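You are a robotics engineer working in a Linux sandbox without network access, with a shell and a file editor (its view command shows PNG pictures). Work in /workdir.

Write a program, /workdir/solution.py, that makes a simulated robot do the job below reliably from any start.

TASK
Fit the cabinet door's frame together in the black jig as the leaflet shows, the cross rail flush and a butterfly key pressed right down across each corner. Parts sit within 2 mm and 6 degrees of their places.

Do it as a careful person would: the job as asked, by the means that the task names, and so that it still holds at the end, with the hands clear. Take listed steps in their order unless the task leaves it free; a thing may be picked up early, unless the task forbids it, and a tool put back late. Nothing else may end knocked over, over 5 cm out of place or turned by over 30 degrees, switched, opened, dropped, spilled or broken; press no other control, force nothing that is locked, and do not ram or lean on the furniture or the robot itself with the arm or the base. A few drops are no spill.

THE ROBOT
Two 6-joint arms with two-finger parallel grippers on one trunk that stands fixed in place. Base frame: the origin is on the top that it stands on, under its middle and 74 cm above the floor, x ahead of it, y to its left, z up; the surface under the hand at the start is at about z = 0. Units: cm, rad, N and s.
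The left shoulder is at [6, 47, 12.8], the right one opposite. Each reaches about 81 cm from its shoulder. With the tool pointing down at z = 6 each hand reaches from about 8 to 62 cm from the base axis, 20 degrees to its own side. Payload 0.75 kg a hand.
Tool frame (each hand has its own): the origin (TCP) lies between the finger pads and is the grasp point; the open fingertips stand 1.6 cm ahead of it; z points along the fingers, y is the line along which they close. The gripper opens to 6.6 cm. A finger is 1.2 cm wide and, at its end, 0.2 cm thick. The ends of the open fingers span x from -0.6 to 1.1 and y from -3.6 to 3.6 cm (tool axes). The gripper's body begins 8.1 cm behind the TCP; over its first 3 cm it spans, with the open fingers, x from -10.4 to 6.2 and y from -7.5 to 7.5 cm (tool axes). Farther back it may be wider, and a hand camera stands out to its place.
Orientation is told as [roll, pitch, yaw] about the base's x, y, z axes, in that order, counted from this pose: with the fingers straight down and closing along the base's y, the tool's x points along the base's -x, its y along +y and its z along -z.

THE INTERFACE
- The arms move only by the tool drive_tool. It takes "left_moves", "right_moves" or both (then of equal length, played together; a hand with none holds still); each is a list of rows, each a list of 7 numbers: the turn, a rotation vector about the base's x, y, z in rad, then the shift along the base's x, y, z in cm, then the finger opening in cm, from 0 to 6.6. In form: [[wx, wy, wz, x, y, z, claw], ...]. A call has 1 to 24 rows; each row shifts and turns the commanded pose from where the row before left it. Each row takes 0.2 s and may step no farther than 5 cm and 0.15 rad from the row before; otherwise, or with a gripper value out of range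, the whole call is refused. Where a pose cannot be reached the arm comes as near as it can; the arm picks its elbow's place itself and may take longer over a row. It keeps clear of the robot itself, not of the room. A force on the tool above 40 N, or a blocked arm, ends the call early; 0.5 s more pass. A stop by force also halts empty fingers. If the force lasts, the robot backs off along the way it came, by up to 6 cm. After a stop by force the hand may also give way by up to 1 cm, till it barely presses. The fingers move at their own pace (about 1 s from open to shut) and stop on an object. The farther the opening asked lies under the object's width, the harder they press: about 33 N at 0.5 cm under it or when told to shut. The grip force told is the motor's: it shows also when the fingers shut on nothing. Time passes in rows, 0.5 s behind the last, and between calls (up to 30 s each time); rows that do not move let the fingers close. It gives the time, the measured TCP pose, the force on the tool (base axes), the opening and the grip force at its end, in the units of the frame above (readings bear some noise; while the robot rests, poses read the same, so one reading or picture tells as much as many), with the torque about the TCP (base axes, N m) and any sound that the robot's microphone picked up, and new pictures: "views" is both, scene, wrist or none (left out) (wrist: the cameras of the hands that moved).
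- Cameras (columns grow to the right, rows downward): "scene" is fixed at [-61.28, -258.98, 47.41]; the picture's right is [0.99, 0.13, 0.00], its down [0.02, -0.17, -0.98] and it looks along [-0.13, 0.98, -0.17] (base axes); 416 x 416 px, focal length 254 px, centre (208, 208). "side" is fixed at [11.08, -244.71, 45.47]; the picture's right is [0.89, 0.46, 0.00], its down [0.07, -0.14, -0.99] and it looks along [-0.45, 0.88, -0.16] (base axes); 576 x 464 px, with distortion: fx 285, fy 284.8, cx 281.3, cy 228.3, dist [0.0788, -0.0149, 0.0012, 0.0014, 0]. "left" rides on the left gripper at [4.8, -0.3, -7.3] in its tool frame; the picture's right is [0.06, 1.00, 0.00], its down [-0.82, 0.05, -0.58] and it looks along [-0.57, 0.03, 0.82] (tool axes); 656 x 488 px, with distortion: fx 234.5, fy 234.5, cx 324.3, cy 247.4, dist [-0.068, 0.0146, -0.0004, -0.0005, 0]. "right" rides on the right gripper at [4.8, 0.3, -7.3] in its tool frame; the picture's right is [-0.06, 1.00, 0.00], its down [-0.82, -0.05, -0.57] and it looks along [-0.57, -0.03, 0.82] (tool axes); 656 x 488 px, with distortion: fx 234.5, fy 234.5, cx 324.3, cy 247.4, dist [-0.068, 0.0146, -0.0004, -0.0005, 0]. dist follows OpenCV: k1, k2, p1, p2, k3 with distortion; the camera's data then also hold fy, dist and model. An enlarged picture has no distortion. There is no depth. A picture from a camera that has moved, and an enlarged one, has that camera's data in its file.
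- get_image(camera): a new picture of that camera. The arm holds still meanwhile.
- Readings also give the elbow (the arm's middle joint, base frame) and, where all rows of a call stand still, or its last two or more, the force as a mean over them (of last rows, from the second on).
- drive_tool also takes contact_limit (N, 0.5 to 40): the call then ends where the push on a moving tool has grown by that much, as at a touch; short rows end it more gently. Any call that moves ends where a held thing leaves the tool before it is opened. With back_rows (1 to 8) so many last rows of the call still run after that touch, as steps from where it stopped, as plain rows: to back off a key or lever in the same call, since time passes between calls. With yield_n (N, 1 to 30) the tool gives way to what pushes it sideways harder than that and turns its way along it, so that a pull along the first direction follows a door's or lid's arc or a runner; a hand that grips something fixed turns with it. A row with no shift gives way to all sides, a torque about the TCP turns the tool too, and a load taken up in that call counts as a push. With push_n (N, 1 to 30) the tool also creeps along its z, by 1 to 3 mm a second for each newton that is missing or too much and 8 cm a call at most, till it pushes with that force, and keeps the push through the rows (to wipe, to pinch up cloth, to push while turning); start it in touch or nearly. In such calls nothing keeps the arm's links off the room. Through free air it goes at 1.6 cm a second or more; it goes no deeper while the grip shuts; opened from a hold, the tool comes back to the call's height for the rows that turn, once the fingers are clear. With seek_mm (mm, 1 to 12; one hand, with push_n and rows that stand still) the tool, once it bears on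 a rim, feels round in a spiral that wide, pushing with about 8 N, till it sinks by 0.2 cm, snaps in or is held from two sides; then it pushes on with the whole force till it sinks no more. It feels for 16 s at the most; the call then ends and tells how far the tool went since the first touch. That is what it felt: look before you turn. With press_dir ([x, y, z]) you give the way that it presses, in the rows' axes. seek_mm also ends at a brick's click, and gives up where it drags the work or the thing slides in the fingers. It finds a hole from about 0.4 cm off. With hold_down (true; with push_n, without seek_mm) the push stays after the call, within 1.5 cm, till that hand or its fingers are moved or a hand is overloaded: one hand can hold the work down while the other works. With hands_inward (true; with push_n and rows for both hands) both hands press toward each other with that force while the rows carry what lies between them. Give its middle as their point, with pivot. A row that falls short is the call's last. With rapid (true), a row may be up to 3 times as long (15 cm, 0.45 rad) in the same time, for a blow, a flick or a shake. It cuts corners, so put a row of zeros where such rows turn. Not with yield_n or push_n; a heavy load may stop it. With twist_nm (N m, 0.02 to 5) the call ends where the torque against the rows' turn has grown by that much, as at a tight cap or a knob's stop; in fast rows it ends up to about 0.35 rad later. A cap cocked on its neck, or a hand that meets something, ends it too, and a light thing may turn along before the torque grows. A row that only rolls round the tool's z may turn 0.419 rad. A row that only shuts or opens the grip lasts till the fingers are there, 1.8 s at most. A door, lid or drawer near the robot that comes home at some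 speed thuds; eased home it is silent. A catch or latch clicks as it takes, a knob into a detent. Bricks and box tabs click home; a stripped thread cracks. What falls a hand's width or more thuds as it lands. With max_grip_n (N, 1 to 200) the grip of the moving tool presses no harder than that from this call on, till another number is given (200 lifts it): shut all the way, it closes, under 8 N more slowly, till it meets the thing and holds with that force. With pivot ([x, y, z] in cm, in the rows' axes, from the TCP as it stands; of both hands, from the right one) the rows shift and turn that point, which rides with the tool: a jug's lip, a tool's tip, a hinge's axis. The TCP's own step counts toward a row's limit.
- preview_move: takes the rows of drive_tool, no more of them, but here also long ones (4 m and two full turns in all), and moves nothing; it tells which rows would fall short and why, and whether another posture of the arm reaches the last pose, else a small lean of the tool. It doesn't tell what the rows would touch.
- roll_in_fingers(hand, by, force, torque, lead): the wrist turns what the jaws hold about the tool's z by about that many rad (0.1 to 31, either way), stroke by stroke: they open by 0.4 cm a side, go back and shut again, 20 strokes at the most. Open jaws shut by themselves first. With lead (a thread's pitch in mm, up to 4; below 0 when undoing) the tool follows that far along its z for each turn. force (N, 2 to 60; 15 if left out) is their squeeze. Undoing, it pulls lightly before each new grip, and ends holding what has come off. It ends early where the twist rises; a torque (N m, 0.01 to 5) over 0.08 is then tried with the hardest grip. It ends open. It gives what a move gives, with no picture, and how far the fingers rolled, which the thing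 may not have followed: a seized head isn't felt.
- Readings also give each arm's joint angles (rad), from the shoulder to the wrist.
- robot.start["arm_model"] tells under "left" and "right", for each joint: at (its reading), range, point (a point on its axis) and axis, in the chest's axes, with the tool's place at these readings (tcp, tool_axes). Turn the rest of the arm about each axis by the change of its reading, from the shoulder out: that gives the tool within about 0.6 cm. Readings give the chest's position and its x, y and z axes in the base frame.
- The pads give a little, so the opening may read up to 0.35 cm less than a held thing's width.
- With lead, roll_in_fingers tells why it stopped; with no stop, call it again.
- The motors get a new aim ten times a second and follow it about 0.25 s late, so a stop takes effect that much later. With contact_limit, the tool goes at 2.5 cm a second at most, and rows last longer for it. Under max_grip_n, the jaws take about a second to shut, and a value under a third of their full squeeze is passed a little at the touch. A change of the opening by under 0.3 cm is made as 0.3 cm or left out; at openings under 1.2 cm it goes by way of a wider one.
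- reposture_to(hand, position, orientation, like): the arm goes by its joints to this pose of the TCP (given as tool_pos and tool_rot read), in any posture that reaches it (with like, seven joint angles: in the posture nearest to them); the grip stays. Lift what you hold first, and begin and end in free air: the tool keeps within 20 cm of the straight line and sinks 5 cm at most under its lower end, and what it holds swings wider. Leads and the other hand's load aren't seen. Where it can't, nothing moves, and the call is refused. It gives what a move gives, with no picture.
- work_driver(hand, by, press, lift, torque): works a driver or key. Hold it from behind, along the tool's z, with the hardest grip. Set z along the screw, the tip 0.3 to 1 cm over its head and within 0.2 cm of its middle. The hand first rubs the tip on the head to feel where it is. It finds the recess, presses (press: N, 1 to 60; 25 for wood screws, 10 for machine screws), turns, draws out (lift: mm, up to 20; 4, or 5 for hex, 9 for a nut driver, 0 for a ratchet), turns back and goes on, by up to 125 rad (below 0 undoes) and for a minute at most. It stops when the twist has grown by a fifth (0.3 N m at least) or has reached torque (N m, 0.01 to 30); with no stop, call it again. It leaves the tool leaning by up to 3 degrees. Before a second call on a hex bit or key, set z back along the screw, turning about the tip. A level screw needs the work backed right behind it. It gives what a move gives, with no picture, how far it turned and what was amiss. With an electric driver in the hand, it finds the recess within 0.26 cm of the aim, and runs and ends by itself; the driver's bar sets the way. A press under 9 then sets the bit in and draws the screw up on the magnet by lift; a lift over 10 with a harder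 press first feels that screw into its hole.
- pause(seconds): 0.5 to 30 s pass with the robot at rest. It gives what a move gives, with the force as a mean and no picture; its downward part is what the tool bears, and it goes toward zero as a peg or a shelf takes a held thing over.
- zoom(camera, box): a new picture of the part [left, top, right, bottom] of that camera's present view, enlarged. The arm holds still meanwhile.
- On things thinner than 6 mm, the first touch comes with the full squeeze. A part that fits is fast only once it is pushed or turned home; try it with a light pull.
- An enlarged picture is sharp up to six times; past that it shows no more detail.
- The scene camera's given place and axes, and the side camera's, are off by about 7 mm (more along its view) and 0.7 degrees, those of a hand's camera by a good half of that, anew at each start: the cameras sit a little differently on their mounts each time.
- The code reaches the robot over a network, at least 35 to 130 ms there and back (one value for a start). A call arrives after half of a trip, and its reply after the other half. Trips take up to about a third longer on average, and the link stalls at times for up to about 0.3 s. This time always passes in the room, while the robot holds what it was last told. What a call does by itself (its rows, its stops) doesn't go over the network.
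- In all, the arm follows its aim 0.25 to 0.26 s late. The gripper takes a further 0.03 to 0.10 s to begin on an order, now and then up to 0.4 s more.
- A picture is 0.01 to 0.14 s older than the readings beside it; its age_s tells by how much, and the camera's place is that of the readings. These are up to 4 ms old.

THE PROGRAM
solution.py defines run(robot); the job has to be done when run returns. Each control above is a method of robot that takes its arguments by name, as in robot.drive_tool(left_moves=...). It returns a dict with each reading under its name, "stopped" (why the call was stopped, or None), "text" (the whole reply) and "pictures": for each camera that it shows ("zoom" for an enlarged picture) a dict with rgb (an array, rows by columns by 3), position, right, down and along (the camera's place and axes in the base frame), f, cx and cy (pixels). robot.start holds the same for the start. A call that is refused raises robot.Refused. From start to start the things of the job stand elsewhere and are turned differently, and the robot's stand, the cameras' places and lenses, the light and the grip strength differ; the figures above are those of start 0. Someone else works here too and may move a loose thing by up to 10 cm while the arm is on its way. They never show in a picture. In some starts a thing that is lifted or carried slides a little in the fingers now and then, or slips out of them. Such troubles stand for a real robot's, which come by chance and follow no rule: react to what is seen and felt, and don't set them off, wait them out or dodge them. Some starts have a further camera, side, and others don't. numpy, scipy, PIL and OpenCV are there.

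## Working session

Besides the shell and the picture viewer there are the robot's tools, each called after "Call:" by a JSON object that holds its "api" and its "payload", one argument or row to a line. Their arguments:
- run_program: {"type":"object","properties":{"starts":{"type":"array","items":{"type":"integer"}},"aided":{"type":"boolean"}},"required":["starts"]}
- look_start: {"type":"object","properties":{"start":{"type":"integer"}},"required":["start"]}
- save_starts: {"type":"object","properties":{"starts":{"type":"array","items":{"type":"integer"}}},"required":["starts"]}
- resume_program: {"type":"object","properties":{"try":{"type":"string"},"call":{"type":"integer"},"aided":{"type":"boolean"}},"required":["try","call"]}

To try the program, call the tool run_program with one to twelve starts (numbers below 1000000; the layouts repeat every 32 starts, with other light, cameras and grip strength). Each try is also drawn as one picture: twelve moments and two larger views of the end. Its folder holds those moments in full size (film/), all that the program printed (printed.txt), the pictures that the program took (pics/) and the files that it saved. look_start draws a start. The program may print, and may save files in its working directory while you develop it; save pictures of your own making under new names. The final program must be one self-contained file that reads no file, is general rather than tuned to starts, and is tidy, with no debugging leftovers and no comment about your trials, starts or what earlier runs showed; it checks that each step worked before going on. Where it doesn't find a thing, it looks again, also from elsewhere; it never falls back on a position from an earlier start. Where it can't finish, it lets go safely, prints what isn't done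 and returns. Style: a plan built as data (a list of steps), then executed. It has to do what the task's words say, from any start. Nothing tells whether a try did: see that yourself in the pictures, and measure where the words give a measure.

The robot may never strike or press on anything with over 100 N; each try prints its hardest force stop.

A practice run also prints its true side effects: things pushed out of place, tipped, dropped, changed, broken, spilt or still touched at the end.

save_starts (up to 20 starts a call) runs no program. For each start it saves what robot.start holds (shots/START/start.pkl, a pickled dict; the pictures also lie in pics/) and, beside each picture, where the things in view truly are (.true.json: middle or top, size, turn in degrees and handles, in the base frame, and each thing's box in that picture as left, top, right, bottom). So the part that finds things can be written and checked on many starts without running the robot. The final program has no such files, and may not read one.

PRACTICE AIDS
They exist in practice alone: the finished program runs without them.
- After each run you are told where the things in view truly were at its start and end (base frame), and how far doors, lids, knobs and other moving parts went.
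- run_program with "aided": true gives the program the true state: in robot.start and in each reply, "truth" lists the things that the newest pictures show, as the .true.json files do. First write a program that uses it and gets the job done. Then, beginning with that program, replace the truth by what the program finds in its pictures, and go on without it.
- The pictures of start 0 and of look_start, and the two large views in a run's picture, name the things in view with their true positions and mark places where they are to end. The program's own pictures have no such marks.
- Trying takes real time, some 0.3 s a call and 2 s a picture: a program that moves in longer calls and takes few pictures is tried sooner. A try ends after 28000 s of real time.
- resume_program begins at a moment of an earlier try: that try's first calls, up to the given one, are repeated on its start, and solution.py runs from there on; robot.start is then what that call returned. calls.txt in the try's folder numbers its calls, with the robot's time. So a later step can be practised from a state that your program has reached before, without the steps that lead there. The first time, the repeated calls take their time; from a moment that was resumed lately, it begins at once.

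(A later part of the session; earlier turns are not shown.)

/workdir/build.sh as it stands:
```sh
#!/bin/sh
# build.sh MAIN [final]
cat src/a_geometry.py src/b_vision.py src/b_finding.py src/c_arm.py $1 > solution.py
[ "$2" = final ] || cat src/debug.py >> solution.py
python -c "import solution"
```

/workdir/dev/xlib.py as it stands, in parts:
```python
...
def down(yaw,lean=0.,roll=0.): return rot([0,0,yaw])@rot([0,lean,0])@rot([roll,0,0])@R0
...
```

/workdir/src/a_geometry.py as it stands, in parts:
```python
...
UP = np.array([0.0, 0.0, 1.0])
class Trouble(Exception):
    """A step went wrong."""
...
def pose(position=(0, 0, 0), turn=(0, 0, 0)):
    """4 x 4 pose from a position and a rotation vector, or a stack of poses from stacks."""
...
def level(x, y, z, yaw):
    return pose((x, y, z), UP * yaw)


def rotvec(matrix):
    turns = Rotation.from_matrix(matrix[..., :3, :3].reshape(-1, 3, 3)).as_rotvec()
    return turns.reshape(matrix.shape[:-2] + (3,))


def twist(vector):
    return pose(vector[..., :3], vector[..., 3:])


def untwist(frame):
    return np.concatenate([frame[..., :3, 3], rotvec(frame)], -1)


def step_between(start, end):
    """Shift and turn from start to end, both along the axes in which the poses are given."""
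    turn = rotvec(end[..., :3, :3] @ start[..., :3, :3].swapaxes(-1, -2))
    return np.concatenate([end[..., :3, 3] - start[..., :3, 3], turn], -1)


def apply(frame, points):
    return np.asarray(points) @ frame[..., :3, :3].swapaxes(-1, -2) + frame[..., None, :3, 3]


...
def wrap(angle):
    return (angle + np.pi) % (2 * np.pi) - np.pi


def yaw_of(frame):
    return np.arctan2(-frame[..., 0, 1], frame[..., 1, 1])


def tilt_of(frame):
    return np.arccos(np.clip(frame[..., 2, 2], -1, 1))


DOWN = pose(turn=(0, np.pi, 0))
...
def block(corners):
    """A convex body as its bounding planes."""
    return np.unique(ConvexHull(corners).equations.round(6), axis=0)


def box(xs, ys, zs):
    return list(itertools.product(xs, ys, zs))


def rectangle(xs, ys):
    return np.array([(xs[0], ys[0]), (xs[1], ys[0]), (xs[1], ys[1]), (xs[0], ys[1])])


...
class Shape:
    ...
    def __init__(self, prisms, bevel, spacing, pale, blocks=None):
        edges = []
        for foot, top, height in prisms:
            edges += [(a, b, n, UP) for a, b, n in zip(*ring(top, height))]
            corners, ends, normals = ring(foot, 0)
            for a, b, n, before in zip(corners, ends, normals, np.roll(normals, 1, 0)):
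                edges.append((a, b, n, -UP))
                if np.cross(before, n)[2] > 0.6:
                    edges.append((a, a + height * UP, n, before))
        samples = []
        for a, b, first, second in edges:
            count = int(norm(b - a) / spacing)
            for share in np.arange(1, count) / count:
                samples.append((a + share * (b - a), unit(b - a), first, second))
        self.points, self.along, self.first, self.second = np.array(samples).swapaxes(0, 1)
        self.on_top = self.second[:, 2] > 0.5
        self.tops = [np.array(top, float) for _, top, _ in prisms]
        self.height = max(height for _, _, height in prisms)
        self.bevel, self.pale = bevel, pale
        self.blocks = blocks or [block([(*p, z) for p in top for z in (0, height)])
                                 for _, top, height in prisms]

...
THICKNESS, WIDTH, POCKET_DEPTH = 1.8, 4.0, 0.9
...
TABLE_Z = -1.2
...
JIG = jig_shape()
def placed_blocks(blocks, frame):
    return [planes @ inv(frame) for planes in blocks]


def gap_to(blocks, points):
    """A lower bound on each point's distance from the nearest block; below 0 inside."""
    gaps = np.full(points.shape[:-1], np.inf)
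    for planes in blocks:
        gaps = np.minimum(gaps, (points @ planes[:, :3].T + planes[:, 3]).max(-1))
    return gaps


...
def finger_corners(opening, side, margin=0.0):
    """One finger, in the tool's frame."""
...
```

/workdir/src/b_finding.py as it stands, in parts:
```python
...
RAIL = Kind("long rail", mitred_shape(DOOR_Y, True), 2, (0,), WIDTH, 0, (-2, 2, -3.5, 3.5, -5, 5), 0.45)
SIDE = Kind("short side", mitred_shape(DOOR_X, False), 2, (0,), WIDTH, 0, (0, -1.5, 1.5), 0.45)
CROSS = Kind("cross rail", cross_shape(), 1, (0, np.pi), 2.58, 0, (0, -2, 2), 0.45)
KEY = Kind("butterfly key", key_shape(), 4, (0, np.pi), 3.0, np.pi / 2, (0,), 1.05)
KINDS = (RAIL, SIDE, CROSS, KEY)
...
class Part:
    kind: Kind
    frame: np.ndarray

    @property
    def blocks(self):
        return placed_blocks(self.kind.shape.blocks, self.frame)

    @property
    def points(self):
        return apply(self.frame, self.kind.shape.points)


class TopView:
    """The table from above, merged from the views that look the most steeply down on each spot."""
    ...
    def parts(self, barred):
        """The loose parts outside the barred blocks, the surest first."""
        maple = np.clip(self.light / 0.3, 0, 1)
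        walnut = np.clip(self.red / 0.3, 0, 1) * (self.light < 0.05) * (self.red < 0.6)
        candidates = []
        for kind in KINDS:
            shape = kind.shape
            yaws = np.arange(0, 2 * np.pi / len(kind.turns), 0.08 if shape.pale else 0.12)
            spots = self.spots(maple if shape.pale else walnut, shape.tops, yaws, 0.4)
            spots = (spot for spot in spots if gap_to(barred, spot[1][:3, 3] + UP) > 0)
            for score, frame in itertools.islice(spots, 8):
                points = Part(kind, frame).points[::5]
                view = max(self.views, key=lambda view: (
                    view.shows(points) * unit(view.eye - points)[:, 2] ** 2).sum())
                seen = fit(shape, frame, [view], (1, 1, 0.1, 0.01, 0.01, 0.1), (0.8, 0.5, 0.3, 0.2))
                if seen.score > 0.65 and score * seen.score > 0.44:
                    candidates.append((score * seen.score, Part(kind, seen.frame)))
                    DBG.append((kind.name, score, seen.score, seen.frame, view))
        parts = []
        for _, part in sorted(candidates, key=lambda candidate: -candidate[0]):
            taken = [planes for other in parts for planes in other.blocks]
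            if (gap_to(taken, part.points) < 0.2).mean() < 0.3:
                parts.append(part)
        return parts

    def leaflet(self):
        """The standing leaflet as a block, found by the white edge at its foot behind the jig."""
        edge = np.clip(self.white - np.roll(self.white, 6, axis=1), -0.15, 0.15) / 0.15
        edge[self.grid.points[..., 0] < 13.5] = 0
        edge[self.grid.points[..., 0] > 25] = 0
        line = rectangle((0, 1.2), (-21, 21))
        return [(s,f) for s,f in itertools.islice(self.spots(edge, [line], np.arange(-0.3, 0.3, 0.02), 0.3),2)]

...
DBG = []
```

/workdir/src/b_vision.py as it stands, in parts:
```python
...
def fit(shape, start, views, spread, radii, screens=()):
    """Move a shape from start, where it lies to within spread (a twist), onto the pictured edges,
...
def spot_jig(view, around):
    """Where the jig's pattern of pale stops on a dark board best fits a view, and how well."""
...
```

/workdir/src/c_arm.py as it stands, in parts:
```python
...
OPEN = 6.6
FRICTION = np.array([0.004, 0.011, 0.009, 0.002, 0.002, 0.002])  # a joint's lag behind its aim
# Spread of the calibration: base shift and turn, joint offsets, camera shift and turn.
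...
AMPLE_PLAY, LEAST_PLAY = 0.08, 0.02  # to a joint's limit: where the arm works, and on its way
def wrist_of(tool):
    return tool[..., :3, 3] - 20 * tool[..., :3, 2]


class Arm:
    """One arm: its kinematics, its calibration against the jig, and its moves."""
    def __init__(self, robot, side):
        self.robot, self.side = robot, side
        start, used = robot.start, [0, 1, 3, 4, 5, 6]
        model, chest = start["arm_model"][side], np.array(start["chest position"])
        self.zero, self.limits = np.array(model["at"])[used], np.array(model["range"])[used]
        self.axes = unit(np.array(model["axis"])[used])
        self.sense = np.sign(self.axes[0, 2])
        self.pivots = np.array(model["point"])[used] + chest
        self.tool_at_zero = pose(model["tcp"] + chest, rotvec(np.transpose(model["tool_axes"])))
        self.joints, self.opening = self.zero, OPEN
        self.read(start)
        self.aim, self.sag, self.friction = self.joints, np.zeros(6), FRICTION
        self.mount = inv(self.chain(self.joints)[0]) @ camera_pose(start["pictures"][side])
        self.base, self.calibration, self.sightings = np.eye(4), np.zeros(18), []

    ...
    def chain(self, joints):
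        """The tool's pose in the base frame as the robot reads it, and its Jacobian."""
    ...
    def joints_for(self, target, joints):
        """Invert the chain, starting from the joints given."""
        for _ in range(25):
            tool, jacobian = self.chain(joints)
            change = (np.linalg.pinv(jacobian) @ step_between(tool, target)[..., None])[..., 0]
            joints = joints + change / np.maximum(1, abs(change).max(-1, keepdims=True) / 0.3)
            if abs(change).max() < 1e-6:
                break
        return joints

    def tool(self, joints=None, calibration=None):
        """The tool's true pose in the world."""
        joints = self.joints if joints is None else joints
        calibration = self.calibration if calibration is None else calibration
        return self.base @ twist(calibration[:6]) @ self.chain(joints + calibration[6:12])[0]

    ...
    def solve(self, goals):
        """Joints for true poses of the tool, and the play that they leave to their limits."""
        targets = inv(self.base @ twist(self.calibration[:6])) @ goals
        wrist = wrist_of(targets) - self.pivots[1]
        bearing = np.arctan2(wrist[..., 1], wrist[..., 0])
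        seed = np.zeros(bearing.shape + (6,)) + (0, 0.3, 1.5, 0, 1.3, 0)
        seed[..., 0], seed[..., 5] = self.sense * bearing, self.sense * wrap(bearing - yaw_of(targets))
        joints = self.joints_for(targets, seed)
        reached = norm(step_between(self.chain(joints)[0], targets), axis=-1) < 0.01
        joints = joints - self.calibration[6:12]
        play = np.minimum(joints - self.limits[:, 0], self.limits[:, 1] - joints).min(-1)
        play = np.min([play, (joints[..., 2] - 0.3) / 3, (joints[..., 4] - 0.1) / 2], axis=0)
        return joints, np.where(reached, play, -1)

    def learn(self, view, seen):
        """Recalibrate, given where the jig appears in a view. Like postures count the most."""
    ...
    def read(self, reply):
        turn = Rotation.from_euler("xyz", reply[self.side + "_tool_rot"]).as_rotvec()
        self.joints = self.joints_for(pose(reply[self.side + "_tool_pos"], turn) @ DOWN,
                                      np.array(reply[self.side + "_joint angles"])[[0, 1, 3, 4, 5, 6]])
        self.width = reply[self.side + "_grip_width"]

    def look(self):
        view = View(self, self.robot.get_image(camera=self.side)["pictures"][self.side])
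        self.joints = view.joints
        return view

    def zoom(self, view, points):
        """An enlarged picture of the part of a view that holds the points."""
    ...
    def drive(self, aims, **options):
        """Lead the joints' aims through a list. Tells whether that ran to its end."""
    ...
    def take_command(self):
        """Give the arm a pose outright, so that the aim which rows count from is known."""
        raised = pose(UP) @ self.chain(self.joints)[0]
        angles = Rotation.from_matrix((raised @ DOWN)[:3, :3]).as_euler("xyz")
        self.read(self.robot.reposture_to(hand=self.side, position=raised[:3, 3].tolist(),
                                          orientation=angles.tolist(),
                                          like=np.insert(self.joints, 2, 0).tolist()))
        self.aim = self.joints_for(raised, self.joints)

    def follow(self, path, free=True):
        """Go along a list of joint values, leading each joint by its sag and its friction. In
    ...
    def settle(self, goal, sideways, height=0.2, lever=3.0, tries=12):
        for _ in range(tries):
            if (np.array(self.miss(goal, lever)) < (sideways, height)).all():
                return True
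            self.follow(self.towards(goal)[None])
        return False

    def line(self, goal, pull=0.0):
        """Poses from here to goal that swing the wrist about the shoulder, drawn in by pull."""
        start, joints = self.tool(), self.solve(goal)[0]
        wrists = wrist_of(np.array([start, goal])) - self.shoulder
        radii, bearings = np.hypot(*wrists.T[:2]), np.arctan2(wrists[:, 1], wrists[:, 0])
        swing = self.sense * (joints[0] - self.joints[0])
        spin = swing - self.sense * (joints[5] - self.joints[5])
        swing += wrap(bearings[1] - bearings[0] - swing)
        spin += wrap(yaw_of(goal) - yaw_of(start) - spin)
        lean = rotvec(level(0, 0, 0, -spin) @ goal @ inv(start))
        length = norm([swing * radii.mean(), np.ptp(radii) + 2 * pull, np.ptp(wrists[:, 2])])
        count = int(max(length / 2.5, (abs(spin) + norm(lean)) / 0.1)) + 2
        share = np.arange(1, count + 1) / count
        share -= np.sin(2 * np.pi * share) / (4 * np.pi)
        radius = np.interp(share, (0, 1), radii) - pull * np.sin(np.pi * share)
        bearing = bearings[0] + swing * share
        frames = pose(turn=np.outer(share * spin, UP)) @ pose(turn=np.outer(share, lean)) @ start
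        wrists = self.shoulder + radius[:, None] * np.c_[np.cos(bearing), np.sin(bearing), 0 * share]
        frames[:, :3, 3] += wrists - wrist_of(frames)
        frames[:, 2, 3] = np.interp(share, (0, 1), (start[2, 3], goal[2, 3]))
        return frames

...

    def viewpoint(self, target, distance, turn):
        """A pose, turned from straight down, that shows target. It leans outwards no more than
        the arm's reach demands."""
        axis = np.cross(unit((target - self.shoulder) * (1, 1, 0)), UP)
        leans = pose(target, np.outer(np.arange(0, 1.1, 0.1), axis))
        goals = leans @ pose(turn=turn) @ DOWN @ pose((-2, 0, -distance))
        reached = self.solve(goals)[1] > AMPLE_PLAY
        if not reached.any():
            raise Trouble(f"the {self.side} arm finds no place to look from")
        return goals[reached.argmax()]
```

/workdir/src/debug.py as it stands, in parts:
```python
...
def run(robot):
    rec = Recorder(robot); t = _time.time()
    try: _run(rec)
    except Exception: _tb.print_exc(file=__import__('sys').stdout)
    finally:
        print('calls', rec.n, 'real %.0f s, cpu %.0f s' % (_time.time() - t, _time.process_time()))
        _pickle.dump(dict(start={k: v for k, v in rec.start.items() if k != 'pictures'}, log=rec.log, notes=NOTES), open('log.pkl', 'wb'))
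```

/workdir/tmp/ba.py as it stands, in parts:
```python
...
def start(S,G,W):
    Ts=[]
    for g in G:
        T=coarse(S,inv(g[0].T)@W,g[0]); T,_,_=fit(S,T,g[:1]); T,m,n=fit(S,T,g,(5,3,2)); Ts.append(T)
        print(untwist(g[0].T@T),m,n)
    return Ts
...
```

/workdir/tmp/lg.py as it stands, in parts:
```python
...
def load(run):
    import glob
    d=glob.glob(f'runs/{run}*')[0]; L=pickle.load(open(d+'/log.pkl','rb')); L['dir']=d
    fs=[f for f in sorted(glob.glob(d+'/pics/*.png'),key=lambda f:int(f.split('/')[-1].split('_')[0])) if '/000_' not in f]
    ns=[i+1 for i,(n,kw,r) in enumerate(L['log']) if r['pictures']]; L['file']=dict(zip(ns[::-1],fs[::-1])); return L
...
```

```bash
cd /workdir; python - <<'E'
p='src/a_geometry.py'; s=open(p).read()
s=s.replace('''def rotvec(matrix):''','''def raised(frame, height):
    return pose(np.multiply.outer(height, UP)) @ frame


def rotvec(matrix):''')
s=s.replace('''def rectangle(xs, ys):''','''def lattice(*ranges):
    """Points that fill a box."""
    return box(*(np.linspace(low, high, int((high - low) / 3) + 2) for low, high in ranges))


def octagon(radius):
    angles = np.arange(8) * np.pi / 4
    return radius * np.c_[np.cos(angles), np.sin(angles)]


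def upright(outline, bottom, top):
    return block([(*corner, z) for corner in outline for z in (bottom, top)])


def rectangle(xs, ys):''')
s=s.replace('''        self.blocks = blocks or [block([(*p, z) for p in top for z in (0, height)])
                                 for _, top, height in prisms]''','''        self.blocks = blocks or [upright(top, 0, height) for _, top, height in prisms]''')
s+='''

TIP = np.array([0.35, 0, 1.6])
PALM = [*lattice((-2.5, 4), (-7.5, 7.5), (-11, -7.5)), *lattice((-10.4, 6.2), (-2.2, 2.2), (-13, -7.2)),
        *lattice((-4, 4), (-4, 4), (-24, -16))]


def hand_points(opening):
    """Points all over the hand, in the tool's frame."""
    fingers = np.array([finger_corners(opening, side) for side in (1, -1)])
    tips, roots = fingers[:, :4].reshape(-1, 3), fingers[:, 4:].reshape(-1, 3)
    shares = (0, 0.07, 0.15, 0.25, 0.4, 0.6, 0.8)
    return np.vstack([PALM] + [tips + share * (roots - tips) for share in shares])
'''
open(p,'w').write(s)

p='src/b_finding.py'; s=open(p).read()
i=s.index('    def leaflet(self):')
s=s[:i]+'''    def tall_things(self):
        """Blocks around the leaflet, found by its white foot behind the jig, and the red sleeve."""
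        edge = np.clip((self.white - np.roll(self.white, 6, axis=1)) / 0.15, -1, 1)
        feet = self.spots(edge, [rectangle((0, 1.2), (-21, 21))], np.arange(-0.3, 0.3, 0.02), 0.5)
        feet = (frame for _, frame in feet if 12.6 < frame[0, 3] < 25)
        wedge = block([(x, y, z) for x, z in ((-1, 0), (12.5, 27), (20, 0)) for y in (-22.5, 22.5)])
        sleeves = self.spots(np.clip(self.red / 0.4 - 1, 0, 1), [octagon(2.2)], [0], 0.4)
        return ([wedge @ inv(frame) for frame in itertools.islice(feet, 1)]
                + [upright(octagon(3.4), 0, 8) @ inv(frame) for _, frame in sleeves])
'''
s=s.replace("                    DBG.append((kind.name, score, seen.score, seen.frame, view))\n","")
open(p,'w').write(s)

p='src/c_arm.py'; s=open(p).read()
s=s.replace("self.aim, self.sag, self.friction = self.joints, np.zeros(6), FRICTION","self.aim, self.sag, self.friction = self.joints, SAG, FRICTION")
s=s.replace("FRICTION = np.array(","SAG = np.array([0, -0.017, -0.010, 0, 0, 0])  # a joint's lag under the arm's weight\nFRICTION = np.array(")
s=s.replace('''    @property
    def shoulder(self):
        return apply(self.base @ twist(self.calibration[:6]), self.pivots[1])[0]
''','''    @property
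    def origin(self):
        """The base frame in the world."""
        return self.base @ twist(self.calibration[:6])

    @property
    def shoulder(self):
        return apply(self.origin, self.pivots[1])[0]
''')
s=s.replace("inv(self.base @ twist(self.calibration[:6]))","inv(self.origin)")
s=s.replace('''        raised = pose(UP) @ self.chain(self.joints)[0]
        angles = Rotation.from_matrix((raised @ DOWN)[:3, :3]).as_euler("xyz")
        self.read(self.robot.reposture_to(hand=self.side, position=raised[:3, 3].tolist(),''','''        goal = raised(self.chain(self.joints)[0], 1)
        angles = Rotation.from_matrix((goal @ DOWN)[:3, :3]).as_euler("xyz")
        self.read(self.robot.reposture_to(hand=self.side, position=goal[:3, 3].tolist(),''').replace("self.joints_for(raised, self.joints)","self.joints_for(goal, self.joints)")
i=s.index("    def line(self, goal"); j=s.index("    def viewpoint(")
s=s[:i]+'''    def line(self, start, goal, pull=0.0):
        """Poses from start to goal that swing the wrist about the shoulder, drawn in by pull."""
        turned = np.diff(self.solve(np.array([start, goal]))[0], axis=0)[0] * self.sense
        wrists = wrist_of(np.array([start, goal])) - self.shoulder
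        radii, bearings = np.hypot(*wrists.T[:2]), np.arctan2(wrists[:, 1], wrists[:, 0])
        swing, spin = turned[0], turned[0] - turned[5]
        swing += wrap(bearings[1] - bearings[0] - swing)
        spin += wrap(yaw_of(goal) - yaw_of(start) - spin)
        lean = rotvec(level(0, 0, 0, -spin) @ goal @ inv(start))
        length = norm([swing * radii.mean(), np.ptp(radii) + 2 * abs(pull), np.ptp(wrists[:, 2])])
        count = int(max(length / 2.5, (abs(spin) + norm(lean)) / 0.1)) + 2
        share = np.arange(1, count + 1) / count
        share -= np.sin(2 * np.pi * share) / (4 * np.pi)
        radius = np.interp(share, (0, 1), radii) - pull * np.sin(np.pi * share)
        bearing = bearings[0] + swing * share
        frames = pose(turn=np.outer(share * spin, UP)) @ pose(turn=np.outer(share, lean)) @ start
        wrists = self.shoulder + radius[:, None] * np.c_[np.cos(bearing), np.sin(bearing), 0 * share]
        frames[:, :3, 3] += wrists - wrist_of(frames)
        frames[:, 2, 3] = np.interp(share, (0, 1), (start[2, 3], goal[2, 3]))
        return frames

    def route(self, start, goal, points, obstacles, lowest):
        """Joints along a way that keeps points of the tool's frame off the obstacles, and between
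        its ends above the height lowest, or None."""
        ends = np.array([start, goal])
        margin = min(0.8, gap_to(obstacles, apply(ends, points)).min() - 0.1)
        bottoms = apply(ends, points)[..., 2].min(1)
        for height, pull in itertools.product((lowest, 10, 20), (0, 6, -6, 12, -12, 20)):
            stations = [start, *raised(ends, np.maximum(height - bottoms, 0)), goal]
            legs = [self.line(a, b, p) for a, b, p in zip(stations, stations[1:], (0, pull, 0))
                    if p or not np.allclose(a, b)]
            frames = np.vstack([*legs, [goal]])
            if gap_to(obstacles, apply(frames, points)).min() > margin:
                path, play = self.solve(frames)
                if play[len(play) // 4:].min() > 0 and play.min() > -0.5 and play[-1] > LEAST_PLAY:
                    return path
        return None

    def lift(self, height):
        """Go straight up, or down."""
        steps = int(abs(height) / 1.2) + 1
        goals = raised(self.tool(), np.linspace(0, height, steps + 1)[1:])
        self.follow(self.solve(goals)[0])

    def grip(self, opening):
        self.opening = opening
        self.drive([self.aim] * 2)

'''+s[j:]
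open(p,'w').write(s)
E
cat > src/d_job.py <<'E'


# ------------------------------------------------------------------------------------- the bench

TABLE = block(box((-200, 200), (-200, 200), (-20, TABLE_Z)))
ROBOT_BLOCKS = [block(box((-11, 1.5), (-5.5, 5.5), (0, 100)))] + [
    upright(octagon(radius) + (6, y), 0, height)
    for y in (47, -47) for radius, height in ((11, 2), (8, 22))]
LEANS = (0, 0.15, -0.15, 0.3, -0.3, 0.45, -0.45)
HOVER = 4.2  # of the lowest point of hand or load, while the camera measures


@dataclass(eq=False)
class Slot:
    name: str
    kind: Kind
    frame: np.ndarray
    sits_in: tuple = ()  # the slots whose parts hold it, if the jig doesn't


def grasps_of(kind):
    """Poses of the tool in a part's frame, and what speaks against each."""
    spot, flip, lean = np.array(box(kind.grip_spots, (0, np.pi), LEANS)).T
    tips = pose(np.c_[spot, 0 * spot, kind.grip_height + 0.55 * abs(np.sin(lean))],
                np.outer(kind.grip_yaw + flip, UP))
    grasps = tips @ pose(turn=np.outer(lean, (0, 1, 0))) @ DOWN @ pose(-TIP)
    return grasps, 0.2 * abs(spot) + 8 * lean ** 2


class Bench:
    """The arms, and what is known of the things on the table."""

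    def __init__(self, robot):
        self.arms = [Arm(robot, side) for side in ("left", "right")]
        self.working = list(self.arms)
        self.fixed, self.loose, self.fitted = [], [], {}

    def obstacles(self, arm, but=None):
        parts = [part for part in (*self.loose, *self.fitted.values()) if part is not but]
        return [*placed_blocks(ROBOT_BLOCKS, arm.origin), *self.fixed,
                *(planes for part in parts for planes in part.blocks)]

    # Getting about

    def travel(self, arm, goal, load=None):
        """Take a hand to a pose, with the other arm out of the way. load is in the tool's frame."""
        for other in [other for other in self.working if other is not arm]:
            self.park(other)
        self.working = [arm]
        self.go(arm, goal, load)

    def go(self, arm, goal, load=None):
        points = np.vstack([hand_points(arm.opening), *([load.points[::6]] if load else [])])
        path = arm.route(arm.tool(), goal, points, self.obstacles(arm), 4 if load else 9)
        if path is None:
            raise Trouble(f"the {arm.side} arm finds no way")
        arm.follow(path)

    def park(self, arm):
        outwards = level(0, 0, 0, 0.8 * np.sign(arm.pivots[1, 1]))
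        self.go(arm, arm.origin @ pose(arm.pivots[1]) @ outwards @ pose((27, 0, 19)) @ DOWN)
        self.working = [other for other in self.working if other is not arm]

    def look_at(self, arm, target, distance, turn=(0, 0, 0)):
        self.travel(arm, arm.viewpoint(np.array(target, float), distance, turn))
        return arm.look()

    # Getting to know the table

    def find_jig(self):
        for arm in self.arms:
            arm.take_command()
        arm = self.arms[0]
        for y in (0, -22, 22):
            target = np.array([32, y, 2.3])
            for _ in range(3):
                score, jig = spot_jig(self.look_at(arm, target, 30), target)
                print('spot', round(score, 2), untwist(jig))
                if score < 0.42:
                    break
                if norm(jig[:2, 3] - target[:2]) < 10:
                    for each in self.arms:
                        each.base = inv(jig)
                    self.fixed = [TABLE, *JIG.blocks]
                    return
                target[:2] = jig[:2, 3]
        raise Trouble("the jig is not to be seen")

    def calibrate(self, arm):
        for distance, turn in ((29, (0, 0, 0)), (22, (-0.25, 0, 0.7)), (24, (0, 0, 1.5)),
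                               (16, (0, 0, 0)), (22, (0.25, 0, -0.7)), (24, (0, 0, -1.5))):
            view = self.look_at(arm, (-1, 0, 1), distance, turn)
            guess = np.eye(4) if arm.sightings else spot_jig(view, JIG.height * UP)[1]
            seen = fit(JIG, guess, [view], (3, 3, 3, 0.1, 0.1, 0.1),
                       (2.5, 1.8, 1.2, 0.8, 0.5, 0.3, 0.2, 0.1))
            if seen.score > 0.5:
                arm.learn(view, seen)
            else: print('calibration view rejected', arm.side, round(seen.score, 2))
        if len(arm.sightings) < 4:
            raise Trouble(f"the {arm.side} hand's camera does not make out the jig")

    def survey(self):
        views = []
        for arm in self.arms:
            if len(arm.sightings) < 4:
                self.calibrate(arm)
            for x, y in ((49, 8), (29, 8), (10, 12), (10, 28), (29, 33), (49, 33), (49, 60), (29, 60),
                         (10, 66)):
                target = apply(arm.origin, (x, y * np.sign(arm.pivots[1, 1]), 0))[0]
                views.append(self.look_at(arm, target, 31, (0, 0.3 * (x < 15), 0)))
        corners = apply(self.arms[0].origin, box((-4, 70), (-78, 60), [0]))
        top = TopView(views, corners.min(0), corners.max(0), TABLE_Z + THICKNESS)
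        self.fixed = [TABLE, *JIG.blocks, *top.tall_things()]
        found = top.parts(self.fixed + [upright(rectangle((-11, 11), (-14.5, 14.5)), -2, 5)])
        self.loose = [part for kind in KINDS
                      for part in [part for part in found if part.kind is kind][:kind.count]]
        print('found', len(found), 'tall', len(self.fixed) - 14)

    # Choosing

    def grasp_costs(self, arm, kind, frame, opening, but=None):
        """What speaks against each grasp of a part that lies at frame; infinite if it can't be."""
        grasps, costs = grasps_of(kind)
        tools = raised(frame @ grasps, np.array([[0], [HOVER - frame[2, 3]]]))
        play = arm.solve(tools)[1].min(0)
        obstacles = [planes for planes in self.obstacles(arm, but) if planes is not TABLE]
        gap = gap_to(obstacles, apply(tools, hand_points(opening))).min((0, 2))
        costs = costs / 2 + 6 * np.maximum(0.25 - play, 0) + 3 * np.maximum(0.7 - gap, 0)
        return np.where((play > LEAST_PLAY + 0.02) & (gap > 0.2), costs, np.inf)

    def best_move(self, part, goals, arms):
        """The cheapest way for one hand to take a part to one of the poses: cost, arm, grasp, pose."""
        kind, options = part.kind, []
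        for arm in arms:
            taking = self.grasp_costs(arm, kind, part.frame, kind.span + 1.4, part)
            if np.isfinite(taking).any():
                for goal in goals:
                    costs = taking + self.grasp_costs(arm, kind, goal, kind.span + 0.6, part)
                    options += [(cost, arm, grasp, goal) for cost, grasp in zip(costs, grasps_of(kind)[0])
                                if np.isfinite(cost)]
        for cost, arm, grasp, goal in sorted(options, key=lambda option: option[0])[:8]:
            points = np.vstack([hand_points(kind.span), apply(inv(grasp), kind.shape.points[::6])])
            ends = [raised(frame, HOVER - frame[2, 3]) @ grasp for frame in (part.frame, goal)]
            if arm.route(*ends, points, self.obstacles(arm, part), 4) is not None:
                return Move(cost, part, arm, grasp, goal)
        return Move(np.inf, part, None, None, None)

    def choose(self, slot):
        """The next move towards filling a slot: into it, or else to a spot within better reach."""
        goals = [slot.frame @ level(0, 0, 0, turn) for turn in slot.kind.turns]
        parts = [part for part in self.loose if part.kind is slot.kind]
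        moves = [self.best_move(part, goals, self.arms) for part in parts]
        best = min(moves, key=lambda move: move.cost)
        if best.cost < 4:
            return best
        return self.relay(best.part, goals, best)

    def relay(self, part, goals, best):
        arm = self.arms[0]
        obstacles = [planes for planes in self.obstacles(arm, part) if planes is not TABLE]
        spots = apply(arm.origin, box(np.arange(10, 46, 5), np.arange(-40, 41, 5), [0]))
        spots = sorted(spots, key=lambda spot: max(norm(spot - each.shoulder) for each in self.arms))
        frames = (level(*spot[:2], TABLE_Z, yaw) for spot in spots for yaw in np.arange(8) * np.pi / 4)
        frames = (frame for frame in frames if gap_to(obstacles, Part(part.kind, frame).points).min() > 2.5)
        for frame in itertools.islice(frames, 120):
            first = self.best_move(part, [frame], self.arms)
            if first.cost + 1 < best.cost:
                there, part.frame = part.frame, frame
                first.cost += 1 + self.best_move(part, goals, self.arms).cost
                part.frame = there
                best = min(best, first, key=lambda move: move.cost)
            if best.cost < 3:
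                break
        return best


@dataclass
class Move:
    cost: float
    part: Part
    arm: Arm
    grasp: np.ndarray
    goal: np.ndarray


FAR_RAIL = Slot("far rail", RAIL, level(7.5, 0, 0, np.pi / 2))
NEAR_RAIL = Slot("near rail", RAIL, level(-7.5, 0, 0, -np.pi / 2))
LEFT_SIDE = Slot("left side", SIDE, level(0, 11, 0, np.pi))
RIGHT_SIDE = Slot("right side", SIDE, level(0, -11, 0, 0))
SLOTS = [
    FAR_RAIL, NEAR_RAIL, LEFT_SIDE, RIGHT_SIDE,
    Slot("cross rail", CROSS, level(0, 0, 0, 0), (FAR_RAIL, NEAR_RAIL)),
    Slot("far left key", KEY, level(7.5, 11, POCKET_DEPTH, -np.pi / 4), (FAR_RAIL, LEFT_SIDE)),
    Slot("near left key", KEY, level(-7.5, 11, POCKET_DEPTH, np.pi / 4), (NEAR_RAIL, LEFT_SIDE)),
    Slot("far right key", KEY, level(7.5, -11, POCKET_DEPTH, np.pi / 4), (FAR_RAIL, RIGHT_SIDE)),
    Slot("near right key", KEY, level(-7.5, -11, POCKET_DEPTH, -np.pi / 4), (NEAR_RAIL, RIGHT_SIDE)),
]
E
cat > tmp/main.py <<'E'
def run(robot): pass
E
sed -i 's#src/c_arm.py \$1#src/c_arm.py src/d_job.py $1#' build.sh; ./build.sh tmp/main.py; sed -n 1,60p tmp/layouts.txt | grep -i -E "sander|guide|sleeve" | head; python -c "
import json,glob
for s in (0,2,28):
  n={}
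  for f in glob.glob(f'shots/{s}/pics/*.true.json'):
    for t in json.load(open(f))['things']: n[t['name'],tuple(t['centre'])]=(t['size'],t['yaw'])
  print(s,[(k,v) for k,v in n.items() if 'maple' not in k[0] and 'walnut' not in k[0]])
"; ls dev; grep -n "jig" dev/*.txt tmp/*.txt 2>/dev/null | head -5
```

```text
     new sanding sleeve [26.0, 48.5, 3.8] [4.4, 4.4, 7.6] -90.0 0
     new sanding sleeve [31.0, 23.5, 3.8] [4.4, 4.4, 7.6] -90.0 0
     worn sanding sleeve [38.0, 41.0, 12.4] [4.4, 4.4, 7.6] -90.0 0
     new sanding sleeve [26.0, 48.5, 3.8] [4.4, 4.4, 7.6] -90.0 0
     new sanding sleeve [31.0, 43.5, 3.8] [4.4, 4.4, 7.6] -90.0 0
0 [(('cabinet door leaflet', (62.0, -3.3, 13.3)), ([42.0, 19.3, 26.5], -89.0))]
2 [(('new sanding sleeve', (31.0, 23.5, 3.8)), ([4.4, 4.4, 7.6], -90.0)), (('cabinet door leaflet', (61.7, -27.1, 13.3)), ([42.0, 19.3, 26.5], -87.0)), (('worn sanding sleeve', (38.0, 41.0, 12.4)), ([4.4, 4.4, 7.6], -90.0))]
28 [(('cabinet door leaflet', (61.8, -1.6, 13.3)), ([42.0, 19.3, 26.5], -92.0)), (('new sanding sleeve', (31.0, 48.5, 3.8)), ([4.4, 4.4, 7.6], -90.0))]
build0.sh
geo0.py
kin0.py
xlib.py
```

```bash
cd /workdir; cat > tmp/p1.py <<'E'
import sys; sys.path[:0]=['tmp']
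from lg import *; import solution as S, json, glob, time
nm={'long maple rail':S.RAIL,'short maple side':S.SIDE,'walnut cross rail':S.CROSS,'walnut butterfly key':S.KEY}
def bench(s):
    R=type('R',(),dict(start=pickle.load(open(f'shots/{s}/start.pkl','rb'))))
    n={}
    for f in glob.glob(f'shots/{s}/pics/*.true.json'):
        for t in json.load(open(f))['things']: n[t['name'],tuple(t['centre'])]=t
    T=list(n.values()); lf=[t for t in T if 'door leaflet' in t['name']][0]; sl=[t for t in T if 'new sanding' in t['name']]
    j=np.array(sl[0]['centre'][:2])+(5,-48.5) if sl else np.array(lf['centre'][:2])-(25,0)
    J=S.level(*j,1.2,0); B=S.inv(J); b=S.Bench(R)
    for a in b.arms: a.base=B
    wedge = S.block([(x, y, z) for x, z in ((-1, 0), (12.5, 27), (20, 0)) for y in (-22.5, 22.5)])
    b.fixed=[S.TABLE,*S.JIG.blocks,wedge@S.inv(B@S.level(*lf['centre'][:2],0,np.radians(lf['yaw']+90))@S.pose((-9.65,0,0))),S.upright(S.octagon(3.4),0,8)@S.inv(S.level(-5,48.5,-1.2,0))]
    b.loose=[S.Part(nm[t['name']],B@S.level(*t['centre'][:2],0,np.radians(t['yaw']))) for t in T if t['name'] in nm]
    return b,j
SANDER=[S.block(S.box((-8,13),(55,78),(-1.2,7.6)))]
if __name__=='__main__':
  for s in map(int,sys.argv[1:]):
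    b,j=bench(s); out=[]; t=time.time(); sg=9
    for slot in S.SLOTS:
        if not [p for p in b.loose if p.kind is slot.kind]: out.append('none'); continue
        for k in range(3):
            m=b.choose(slot)
            if m.arm is None: out.append('FAIL'); b.loose.remove(m.part); break
            lean=S.tilt_of(m.grasp@S.DOWN); fin=abs(m.goal[2,3]-S.TABLE_Z)>.1
            sg=min(sg,S.gap_to(SANDER,S.apply(m.part.frame@m.grasp,S.hand_points(5))).min())
            out.append('%s%s%.1f%s'%('' if fin else '~',m.arm.side[0].upper(),m.cost,'/'*int(round(lean/.15))))
            m.part.frame=m.goal
            if fin: b.loose.remove(m.part); b.fitted[slot]=m.part; break
    print(s,j.round(),'%.0fs'%(time.time()-t),'sander %.1f'%sg,' '.join(out),flush=True)
E
(python tmp/p1.py $(seq 0 15) > tmp/o1.txt 2>&1 &  python tmp/p1.py $(seq 16 31) > tmp/o2.txt 2>&1; wait); cat tmp/o1.txt tmp/o2.txt
```

```text
Still running in the background as job /tmp/bash_jobs.1000/23a99356a87c (pid 2788).
```

```bash
cd /workdir; cat tmp/o1.txt tmp/o2.txt; nproc; env | grep -i thread
```

```text
0 [37. -3.] 75s sander 6.6 L2.5// L1.2 R3.5/// R0.7 L1.7/ FAIL FAIL FAIL FAIL
1 [31.  0.] 88s sander 9.0 L1.3/ L1.1 ~R1.7 L0.7 R0.7 L0.7 FAIL FAIL FAIL FAIL
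2 [ 36. -25.] 84s sander 8.8 R1.1 R1.1 R0.7 R0.7 ~L1.7 R0.7 FAIL FAIL FAIL FAIL
3 [31.  0.] 58s sander 5.8 L1.3/ L1.1 ~R1.7 L0.7 R0.7 L0.7 FAIL FAIL FAIL none
4 [36. -5.] 81s sander 4.2 L2.6// L1.3/ R2.4// R0.7 L2.1/ FAIL FAIL FAIL FAIL
5 [36. -5.] 82s sander 8.9 L2.6// L1.3/ R2.4// R0.7 L2.1/ FAIL FAIL FAIL FAIL
6 [ 36. -15.] 81s sander 9.0 R2.9// L2.7// R0.7 R0.7 ~L1.7 R0.7 FAIL FAIL FAIL FAIL
16 [31.  0.] 52s sander 5.6 L1.3/ L1.1 L0.9/ R0.7 L0.7 FAIL FAIL FAIL none
17 [36. -5.] 57s sander 5.1 L2.6// L1.3/ R2.4// R0.7 L2.1/ FAIL FAIL FAIL none
18 [36.  0.] 42s sander 6.3 L1.8/ L1.1 L0.9/ R0.7 L1.0/ FAIL FAIL none none
19 [ 36. -10.] 85s sander 9.0 L3.9/// L1.9/ R1.2/ R0.7 ~L1.7 R0.7 FAIL FAIL FAIL FAIL
Traceback (most recent call last):
  File "/workdir/tmp/p1.py", line 20, in <module>
    b,j=bench(s); out=[]; t=time.time(); sg=9
        ~~~~~^^^
  File "/workdir/tmp/p1.py", line 9, in bench
    T=list(n.values()); lf=[t for t in T if 'door leaflet' in t['name']][0]; sl=[t for t in T if 'new sanding' in t['name']]
                           ~~~~~~~~~~~~~~~~~~~~~~~~~~~~~~~~~~~~~~~~~~~~~^^^
IndexError: list index out of range
2
```

```bash
cd /workdir; kill -- -$(cat /tmp/bash_jobs.1000/23a99356a87c/pid); python - <<'E'
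p='src/d_job.py'; s=open(p).read()
s=s.replace('''        obstacles = [planes for planes in self.obstacles(arm, but) if planes is not TABLE]
        gap = gap_to(obstacles, apply(tools, hand_points(opening))).min((0, 2))
''','''        # Heights are kept more surely than places, so room above a thing counts fivefold.
        obstacles = [planes * np.where(planes[:, 2:3] > 0.9, 5, 1) for planes in self.obstacles(arm, but)]
        gap = gap_to(obstacles, apply(tools, hand_points(opening))).min((0, 2))
''')
open(p,'w').write(s)
p='src/c_arm.py'; s=open(p).read()
s=s.replace('''            change = (np.linalg.pinv(jacobian) @ step_between(tool, target)[..., None])[..., 0]
''','''            flipped = jacobian.swapaxes(-1, -2)
            change = np.linalg.solve(flipped @ jacobian + 1e-6 * np.eye(6),
                                     flipped @ step_between(tool, target)[..., None])[..., 0]
''')
open(p,'w').write(s)
p='tmp/p1.py'; s=open(p).read()
s=s.replace("lf=[t for t in T if 'door leaflet' in t['name']][0]; sl=[t for t in T if 'new sanding' in t['name']]","sl=[t for t in T if 'new sanding' in t['name']]; lf=([t for t in T if 'door leaflet' in t['name']]+[0])[0] or dict(centre=np.array(sl[0]['centre'])+(30,-50,0),yaw=-90)")
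open(p,'w').write(s)
E
./build.sh tmp/main.py; export OMP_NUM_THREADS=1 OPENBLAS_NUM_THREADS=1
(timeout 500 python tmp/p1.py $(seq 0 15) > tmp/o1.txt 2>&1 &  timeout 500 python tmp/p1.py $(seq 16 31) > tmp/o2.txt 2>&1; wait); cat tmp/o1.txt tmp/o2.txt
```

```text
0 [37. -3.] 2s sander 6.6 L1.7// L0.4 R2.8/// R0.0 L1.0/ R2.4/// R1.4/ R0.0 R0.0
1 [31.  0.] 3s sander 9.0 L0.6/ L0.4 ~R1.0 L0.0 R0.0 L0.0 R2.3/// R1.7// R0.0 R0.2/
2 [ 36. -25.] 3s sander 8.8 R0.4 R0.4 R0.0 R0.0 ~L1.0 R0.0 R0.0 R0.0 R0.0 R0.2/
3 [31.  0.] 3s sander 5.8 L0.6/ L0.4 ~R1.0 L0.0 R0.0 L0.0 R2.3/// R1.7// R1.6/// none
4 [36. -5.] 2s sander 4.2 L1.9// L0.6/ R1.7// R0.0 L1.4/ R1.9// R0.8/ R0.0 R0.0
5 [36. -5.] 2s sander 8.9 L1.9// L0.6/ R1.7// R0.0 L1.4/ R1.9// R0.8/ R0.0 R0.0
6 [ 36. -15.] 3s sander 9.0 R2.2// L2.0// R0.0 R0.0 ~L1.0 R0.0 R0.4/ R0.0 R0.0 R2.3///
7 [36. -5.] 2s sander 7.2 L1.8// L0.6 R1.7// R0.0 L1.2/ R1.9// R0.8/ R0.0 R1.0//
8 [31.  0.] 3s sander 4.4 L0.6/ L0.4 ~R1.0 L0.0 R0.0 L2.3/// R2.3/// R1.7// R2.3/// R3.2///
9 [32. -4.] 2s sander 9.0 L1.1/ L0.4 R1.5// R0.0 L0.5/ R1.5// R0.7/ R0.6 none
10 [36.  0.] 3s sander 4.9 L1.1/ L0.4 ~R1.4/ L0.2/ R0.0 L0.3/ ~R1.0 L0.0 ~R1.0 L0.0 R0.7// none
11 [36. -5.] 5s sander 7.6 L1.9// L0.6/ R1.7// R0.0 L1.4/ R1.9// R0.8/ R0.0 R0.4
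12 [27.  1.] 2s sander 9.0 L0.4 L0.4 ~R1.0 L0.0 R0.0 L0.0 R2.1/// R1.5// none none
13 [31.  0.] 3s sander 2.8 L0.6/ L0.4 ~R1.0 L0.0 R0.0 L0.0 R2.3/// R1.7// R0.0 R0.2/
14 [36. -5.] 6s sander 7.5 L1.9// L0.6/ R1.7// R0.0 L1.4/ R1.9// R0.8/ FAIL none
15 [31.  0.] 2s sander 4.1 L0.6/ L0.4 ~R1.0 L0.0 R0.0 L0.0 R2.3/// R1.7// none none
16 [31.  0.] 2s sander 5.6 L0.6/ L0.4 L0.2/ R0.0 L0.0 R2.3/// R1.7// R0.0 none
17 [36. -5.] 2s sander 5.1 L1.9// L0.6/ R1.7// R0.0 L1.4/ R1.9// R0.8/ R1.6/// none
18 [36.  0.] 2s sander 6.3 L1.0/ L0.4 L0.2/ R0.0 L0.3/ ~R1.0 L0.0 ~R1.9// L0.2/ none none
19 [ 36. -10.] 3s sander 9.0 L3.1/// L1.1/ R0.4/ R0.0 ~L1.0 R0.0 R1.0// R0.0 R0.0 R0.0
20 [ 36. -15.] 3s sander 5.3 R1.4/ L2.0// R0.0 R0.0 ~L1.0 R0.0 R0.4/ R0.0 R0.0 R0.2/
21 [31.  0.] 2s sander 9.0 L0.6/ L0.4 ~R1.1 L0.0 R0.0 L0.0 R2.3/// R1.7// none none
22 [26. -4.] 2s sander 6.9 L0.6/ L0.4 R0.8/ R0.0 L0.3/ R0.9// R0.3/ R0.0 R0.0
23 [32.  2.] 3s sander 5.6 L0.6/ L0.4 ~R1.0 L0.0 R0.0 L0.0 ~R1.0 L0.0 R2.7/// R0.0 none
24 [36.  0.] 4s sander 5.2 L1.1/ L0.4 ~R1.4 L0.2/ R0.0 L0.3/ ~R1.0 L0.0 ~R1.0 L0.0 R0.0 R0.0
25 [36. -5.] 2s sander 6.1 L1.9// L0.6/ R1.7// R0.0 L1.4/ R1.9// R0.8/ R0.0 R0.0
26 [31.  0.] 2s sander 3.7 L0.6/ L0.4 ~R1.0 L0.0 R0.0 L0.0 R2.3/// R1.7// R0.2/ none
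27 [36.  0.] 2s sander 9.0 L1.0/ L0.4 L0.0 R0.0 L0.3/ ~R1.0 L0.0 ~R1.4/ L0.2/ none none
28 [36.  0.] 3s sander 5.3 L1.0/ L0.4 ~R1.4/ L0.2/ R0.0 L0.3/ ~R1.0 L0.0 ~R1.3/ L0.0 R0.0 R0.0
29 [31.  9.] 11s sander 9.0 L0.4 FAIL ~R1.0 L0.0 R0.0 L0.0 ~R1.0 L0.0 ~R1.0 L0.0 R0.4 none
30 [37. -2.] 20s sander 9.0 L1.5// FAIL ~R1.4/ L0.2/ R0.0 L0.7/ R2.6/// R1.9// R0.0 none
31 [30. -7.] 2s sander 3.8 L1.4// L0.5 R0.5/ R0.0 L1.1/ R0.9/ R0.1 R0.0 R0.0
```

```bash
cd /workdir; cat > tmp/main.py <<'E'
def measure(arm, view, part, spread, radii, screens=()):
    shape = part.kind.shape
    seen = fit(shape, part.frame, [view], spread, radii, screens)
    return seen

def take(b, move):
    arm, part, kind = move.arm, move.part, move.part.kind
    arm.opening = kind.span + 1.4
    b.travel(arm, raised(part.frame, HOVER - part.frame[2, 3] - kind.grip_height) @ move.grasp)
    view = arm.look()
    seen = fit(kind.shape, part.frame, [view], (1, 1, .3, .02, .02, .1), (1.2, .8, .5, .3, .2, .1))
    print('pre', kind.name, round(seen.score, 2), seen.count, step_between(part.frame, seen.frame))
    if seen.score < .7: raise Trouble('not there')
    part.frame = seen.frame
    goal = part.frame @ move.grasp
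    arm.settle(raised(goal, kind.shape.height + .4 - kind.grip_height + .3), .15, .3)
    arm.settle(raised(goal, .3), .15, .15)
    arm.settle(goal, .15, .1)
    print('at grasp', step_between(arm.tool(), goal))
    held = inv(arm.tool()) @ part.frame
    arm.grip(0)
    print('width', arm.width)
    b.loose.remove(part)
    arm.lift(HOVER - part.frame[2, 3])
    print('width', arm.width)
    return Part(kind, held)

def gauge(b, arm, load, slot):
    view = arm.look(); shape = load.kind.shape
    seen = fit(shape, view.tool @ load.frame, [view], (.5, .5, .4, .08, .08, .08), (.8, .5, .3, .2, .1))
    views = [view]
    if load.kind is KEY:
        views.append(arm.zoom(view, apply(seen.frame, shape.points)))
        seen = fit(shape, seen.frame, views[1:], (.5, .5, .4, .08, .08, .08), (.2, .1, .05))
    new = inv(view.tool) @ seen.frame
    print('held', round(seen.score, 2), seen.count, untwist(inv(load.frame) @ new))
    load.frame = new
    screens = Part(load.kind, seen.frame).blocks + [p for q in b.fitted.values() for p in q.blocks]
    jig = fit(JIG, np.eye(4), [view], (.3, .3, .3, .01, .01, .01), (.8, .5, .3, .2, .1), screens)
    print('jig', round(jig.score, 2), jig.count, untwist(jig.frame))
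    return jig.frame

def run(robot):
    b = Bench(robot)
    b.find_jig(); b.survey(); checkpoint('surveyed', b)
    slot = SLOTS[0]
    move = b.choose(slot); print(move.arm.side, move.cost, untwist(move.grasp @ DOWN))
    load = take(b, move); arm = move.arm
    gauge(b, arm, load, slot)
    b.travel(arm, raised(move.goal, HOVER) @ inv(load.frame), load)
    jig = gauge(b, arm, load, slot)
    checkpoint('hover', (b, arm, load, move, jig))
E
cat >> src/debug.py <<'E'
def checkpoint(label, state):
    import io
    class P(_pickle.Pickler):
        def persistent_id(s, o):
            if isinstance(o, Recorder): return 'robot'
            for i, k in enumerate(KINDS):
                if o is k: return ('kind', i)
            for i, k in enumerate(SLOTS):
                if o is k: return ('slot', i)
    f = io.BytesIO(); P(f).dump(state); n = REC[0].n
    open('state_%d.pkl' % n, 'wb').write(f.getvalue()); print('== checkpoint', label, 'call', n)
def restore(robot, run, n):
    import glob
    class U(_pickle.Unpickler):
        def persistent_load(s, p): return robot if p == 'robot' else (KINDS if p[0] == 'kind' else SLOTS)[p[1]]
        def find_class(s, m, name): return globals()[name] if name in ('Bench', 'Arm', 'Part', 'Move', 'Fit', 'View') else super().find_class(m, name)
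    robot.n = n
    return U(open(glob.glob('/workdir/runs/%s*/state_%d.pkl' % (run, n))[0], 'rb')).load()
REC = []
def true_parts(robot, arm):
    """Truth of the last pictures, in the base frame."""
    for _, _, r in robot.log[::-1]:
        t = r.get('truth')
        if t: return t['things'] if isinstance(t, dict) else t
E
sed -i 's/rec = Recorder(robot); t = _time.time()/rec = Recorder(robot); t = _time.time(); REC[:] = [rec]/' src/debug.py
./build.sh tmp/main.py
```

```text
(no output)
```

Call:
{"api": "run_program", "payload": {
  "starts": [0],
  "aided": true
}}

```text
start 0: the program ran to its end; ended at 108 s after 67 calls; force stops 0; side effects: none; picture: runs/016_start0/film.png
truly, at the start (base frame, cm): long maple rail middle [34.6, 17.5, 0.9], turned 175.0 degrees; long maple rail middle [37.6, 25.2, 0.9], turned 1.0 degrees; short maple side middle [28.0, -26.0, 0.9], turned -5.0 degrees; short maple side middle [39.4, -33.7, 0.9], turned 172.0 degrees; walnut cross rail middle [28.7, 37.5, 0.9], turned 178.0 degrees; walnut butterfly key middle [25.3, -38.2, 1.0], turned 110.0 degrees; walnut butterfly key middle [22.2, -44.6, 1.0], turned 51.0 degrees; walnut butterfly key middle [35.6, -47.4, 1.0], turned 120.0 degrees; walnut butterfly key middle [43.2, -39.6, 1.0], turned 5.0 degrees; cabinet door leaflet middle [62.0, -3.3, 13.3], turned -89.0 degrees
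truly, at the end (base frame, cm): long maple rail middle [34.6, 17.5, 0.9], turned 175.0 degrees; long maple rail middle [37.6, 25.2, 0.9], turned 1.0 degrees; short maple side middle [28.0, -26.0, 0.9], turned -5.0 degrees; short maple side middle [39.4, -33.7, 0.9], turned 172.0 degrees; walnut cross rail middle [28.7, 37.5, 0.9], turned 178.0 degrees; walnut butterfly key middle [25.3, -38.2, 1.0], turned 110.0 degrees; walnut butterfly key middle [22.2, -44.6, 1.0], turned 51.0 degrees; walnut butterfly key middle [35.6, -47.4, 1.0], turned 120.0 degrees; walnut butterfly key middle [43.2, -39.6, 1.0], turned 5.0 degrees; spindle knob middle [38.0, 61.0, 18.7], turned -90.0 degrees; clamping washer middle [38.0, 61.0, 17.0], turned -90.0 degrees; worn sanding sleeve middle [38.0, 61.0, 12.4], turned -90.0 degrees; maple guide bar middle [29.5, -87.0, 0.9], turned 0.0 degrees; new sanding sleeve middle [31.0, 43.5, 3.8], turned -90.0 degrees; blue scrap tray middle [34.0, 83.5, 1.8], turned -90.0 degrees
spot 0.89 [34.2   -4.6    1.2    0.     0.     0.105]
found 9 tall 2
Traceback (most recent call last):
  File "solution.py", line 1073, in run
    try: _run(rec)
         ~~~~^^^^^
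  File "solution.py", line 1028, in run
    b.find_jig(); b.survey(); checkpoint('surveyed', b)
                              ~~~~~~~~~~^^^^^^^^^^^^^^^
  File "solution.py", line 1087, in checkpoint
    f = io.BytesIO(); P(f).dump(state); n = REC[0].n
                      ~~~~~~~~~^^^^^^^
_pickle.PicklingError: Can't pickle <class '<run_path>.Bench'>: import of module '<run_path>' failed
calls 67 real 51 s, cpu 8 s
```

```bash
cd /workdir; python - <<'E'
p='src/debug.py'; s=open(p).read()
s=s.replace("            if isinstance(o, Recorder): return 'robot'\n","            if isinstance(o, Recorder): return 'robot'\n            if isinstance(o, type) and globals().get(o.__name__) is o and o.__module__ == __name__: return ('class', o.__name__)\n")
s=s.replace("return robot if p == 'robot' else (KINDS","return robot if p == 'robot' else globals()[p[1]] if p[0] == 'class' else (KINDS")
s=s.replace('''        def find_class(s, m, name): return globals()[name] if name in ('Bench', 'Arm', 'Part', 'Move', 'Fit', 'View') else super().find_class(m, name)\n''','')
s=s.replace("P(f).dump(state)","P(f, 1).dump(state)").replace("if isinstance(o, Recorder)","if type(o) is Recorder")
open(p,'w').write(s)
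E
./build.sh tmp/main.py; python - <<'E'
import runpy,pickle,os
S=runpy.run_path('solution.py')
g=S['checkpoint'].__globals__
R=type('R',(),dict(start=pickle.load(open('shots/0/start.pkl','rb')),Refused=Exception))
os.makedirs('runs/zz',exist_ok=True); os.chdir('runs/zz')
r=g['Recorder'](R); g['REC'][:]=[r]
b=g['Bench'](r); g['checkpoint']('x',b); print(g['restore'](r,'zz',0).arms[0].robot is r)
E
rm -rf runs/zz
```

```text
== checkpoint x call 0
True
```

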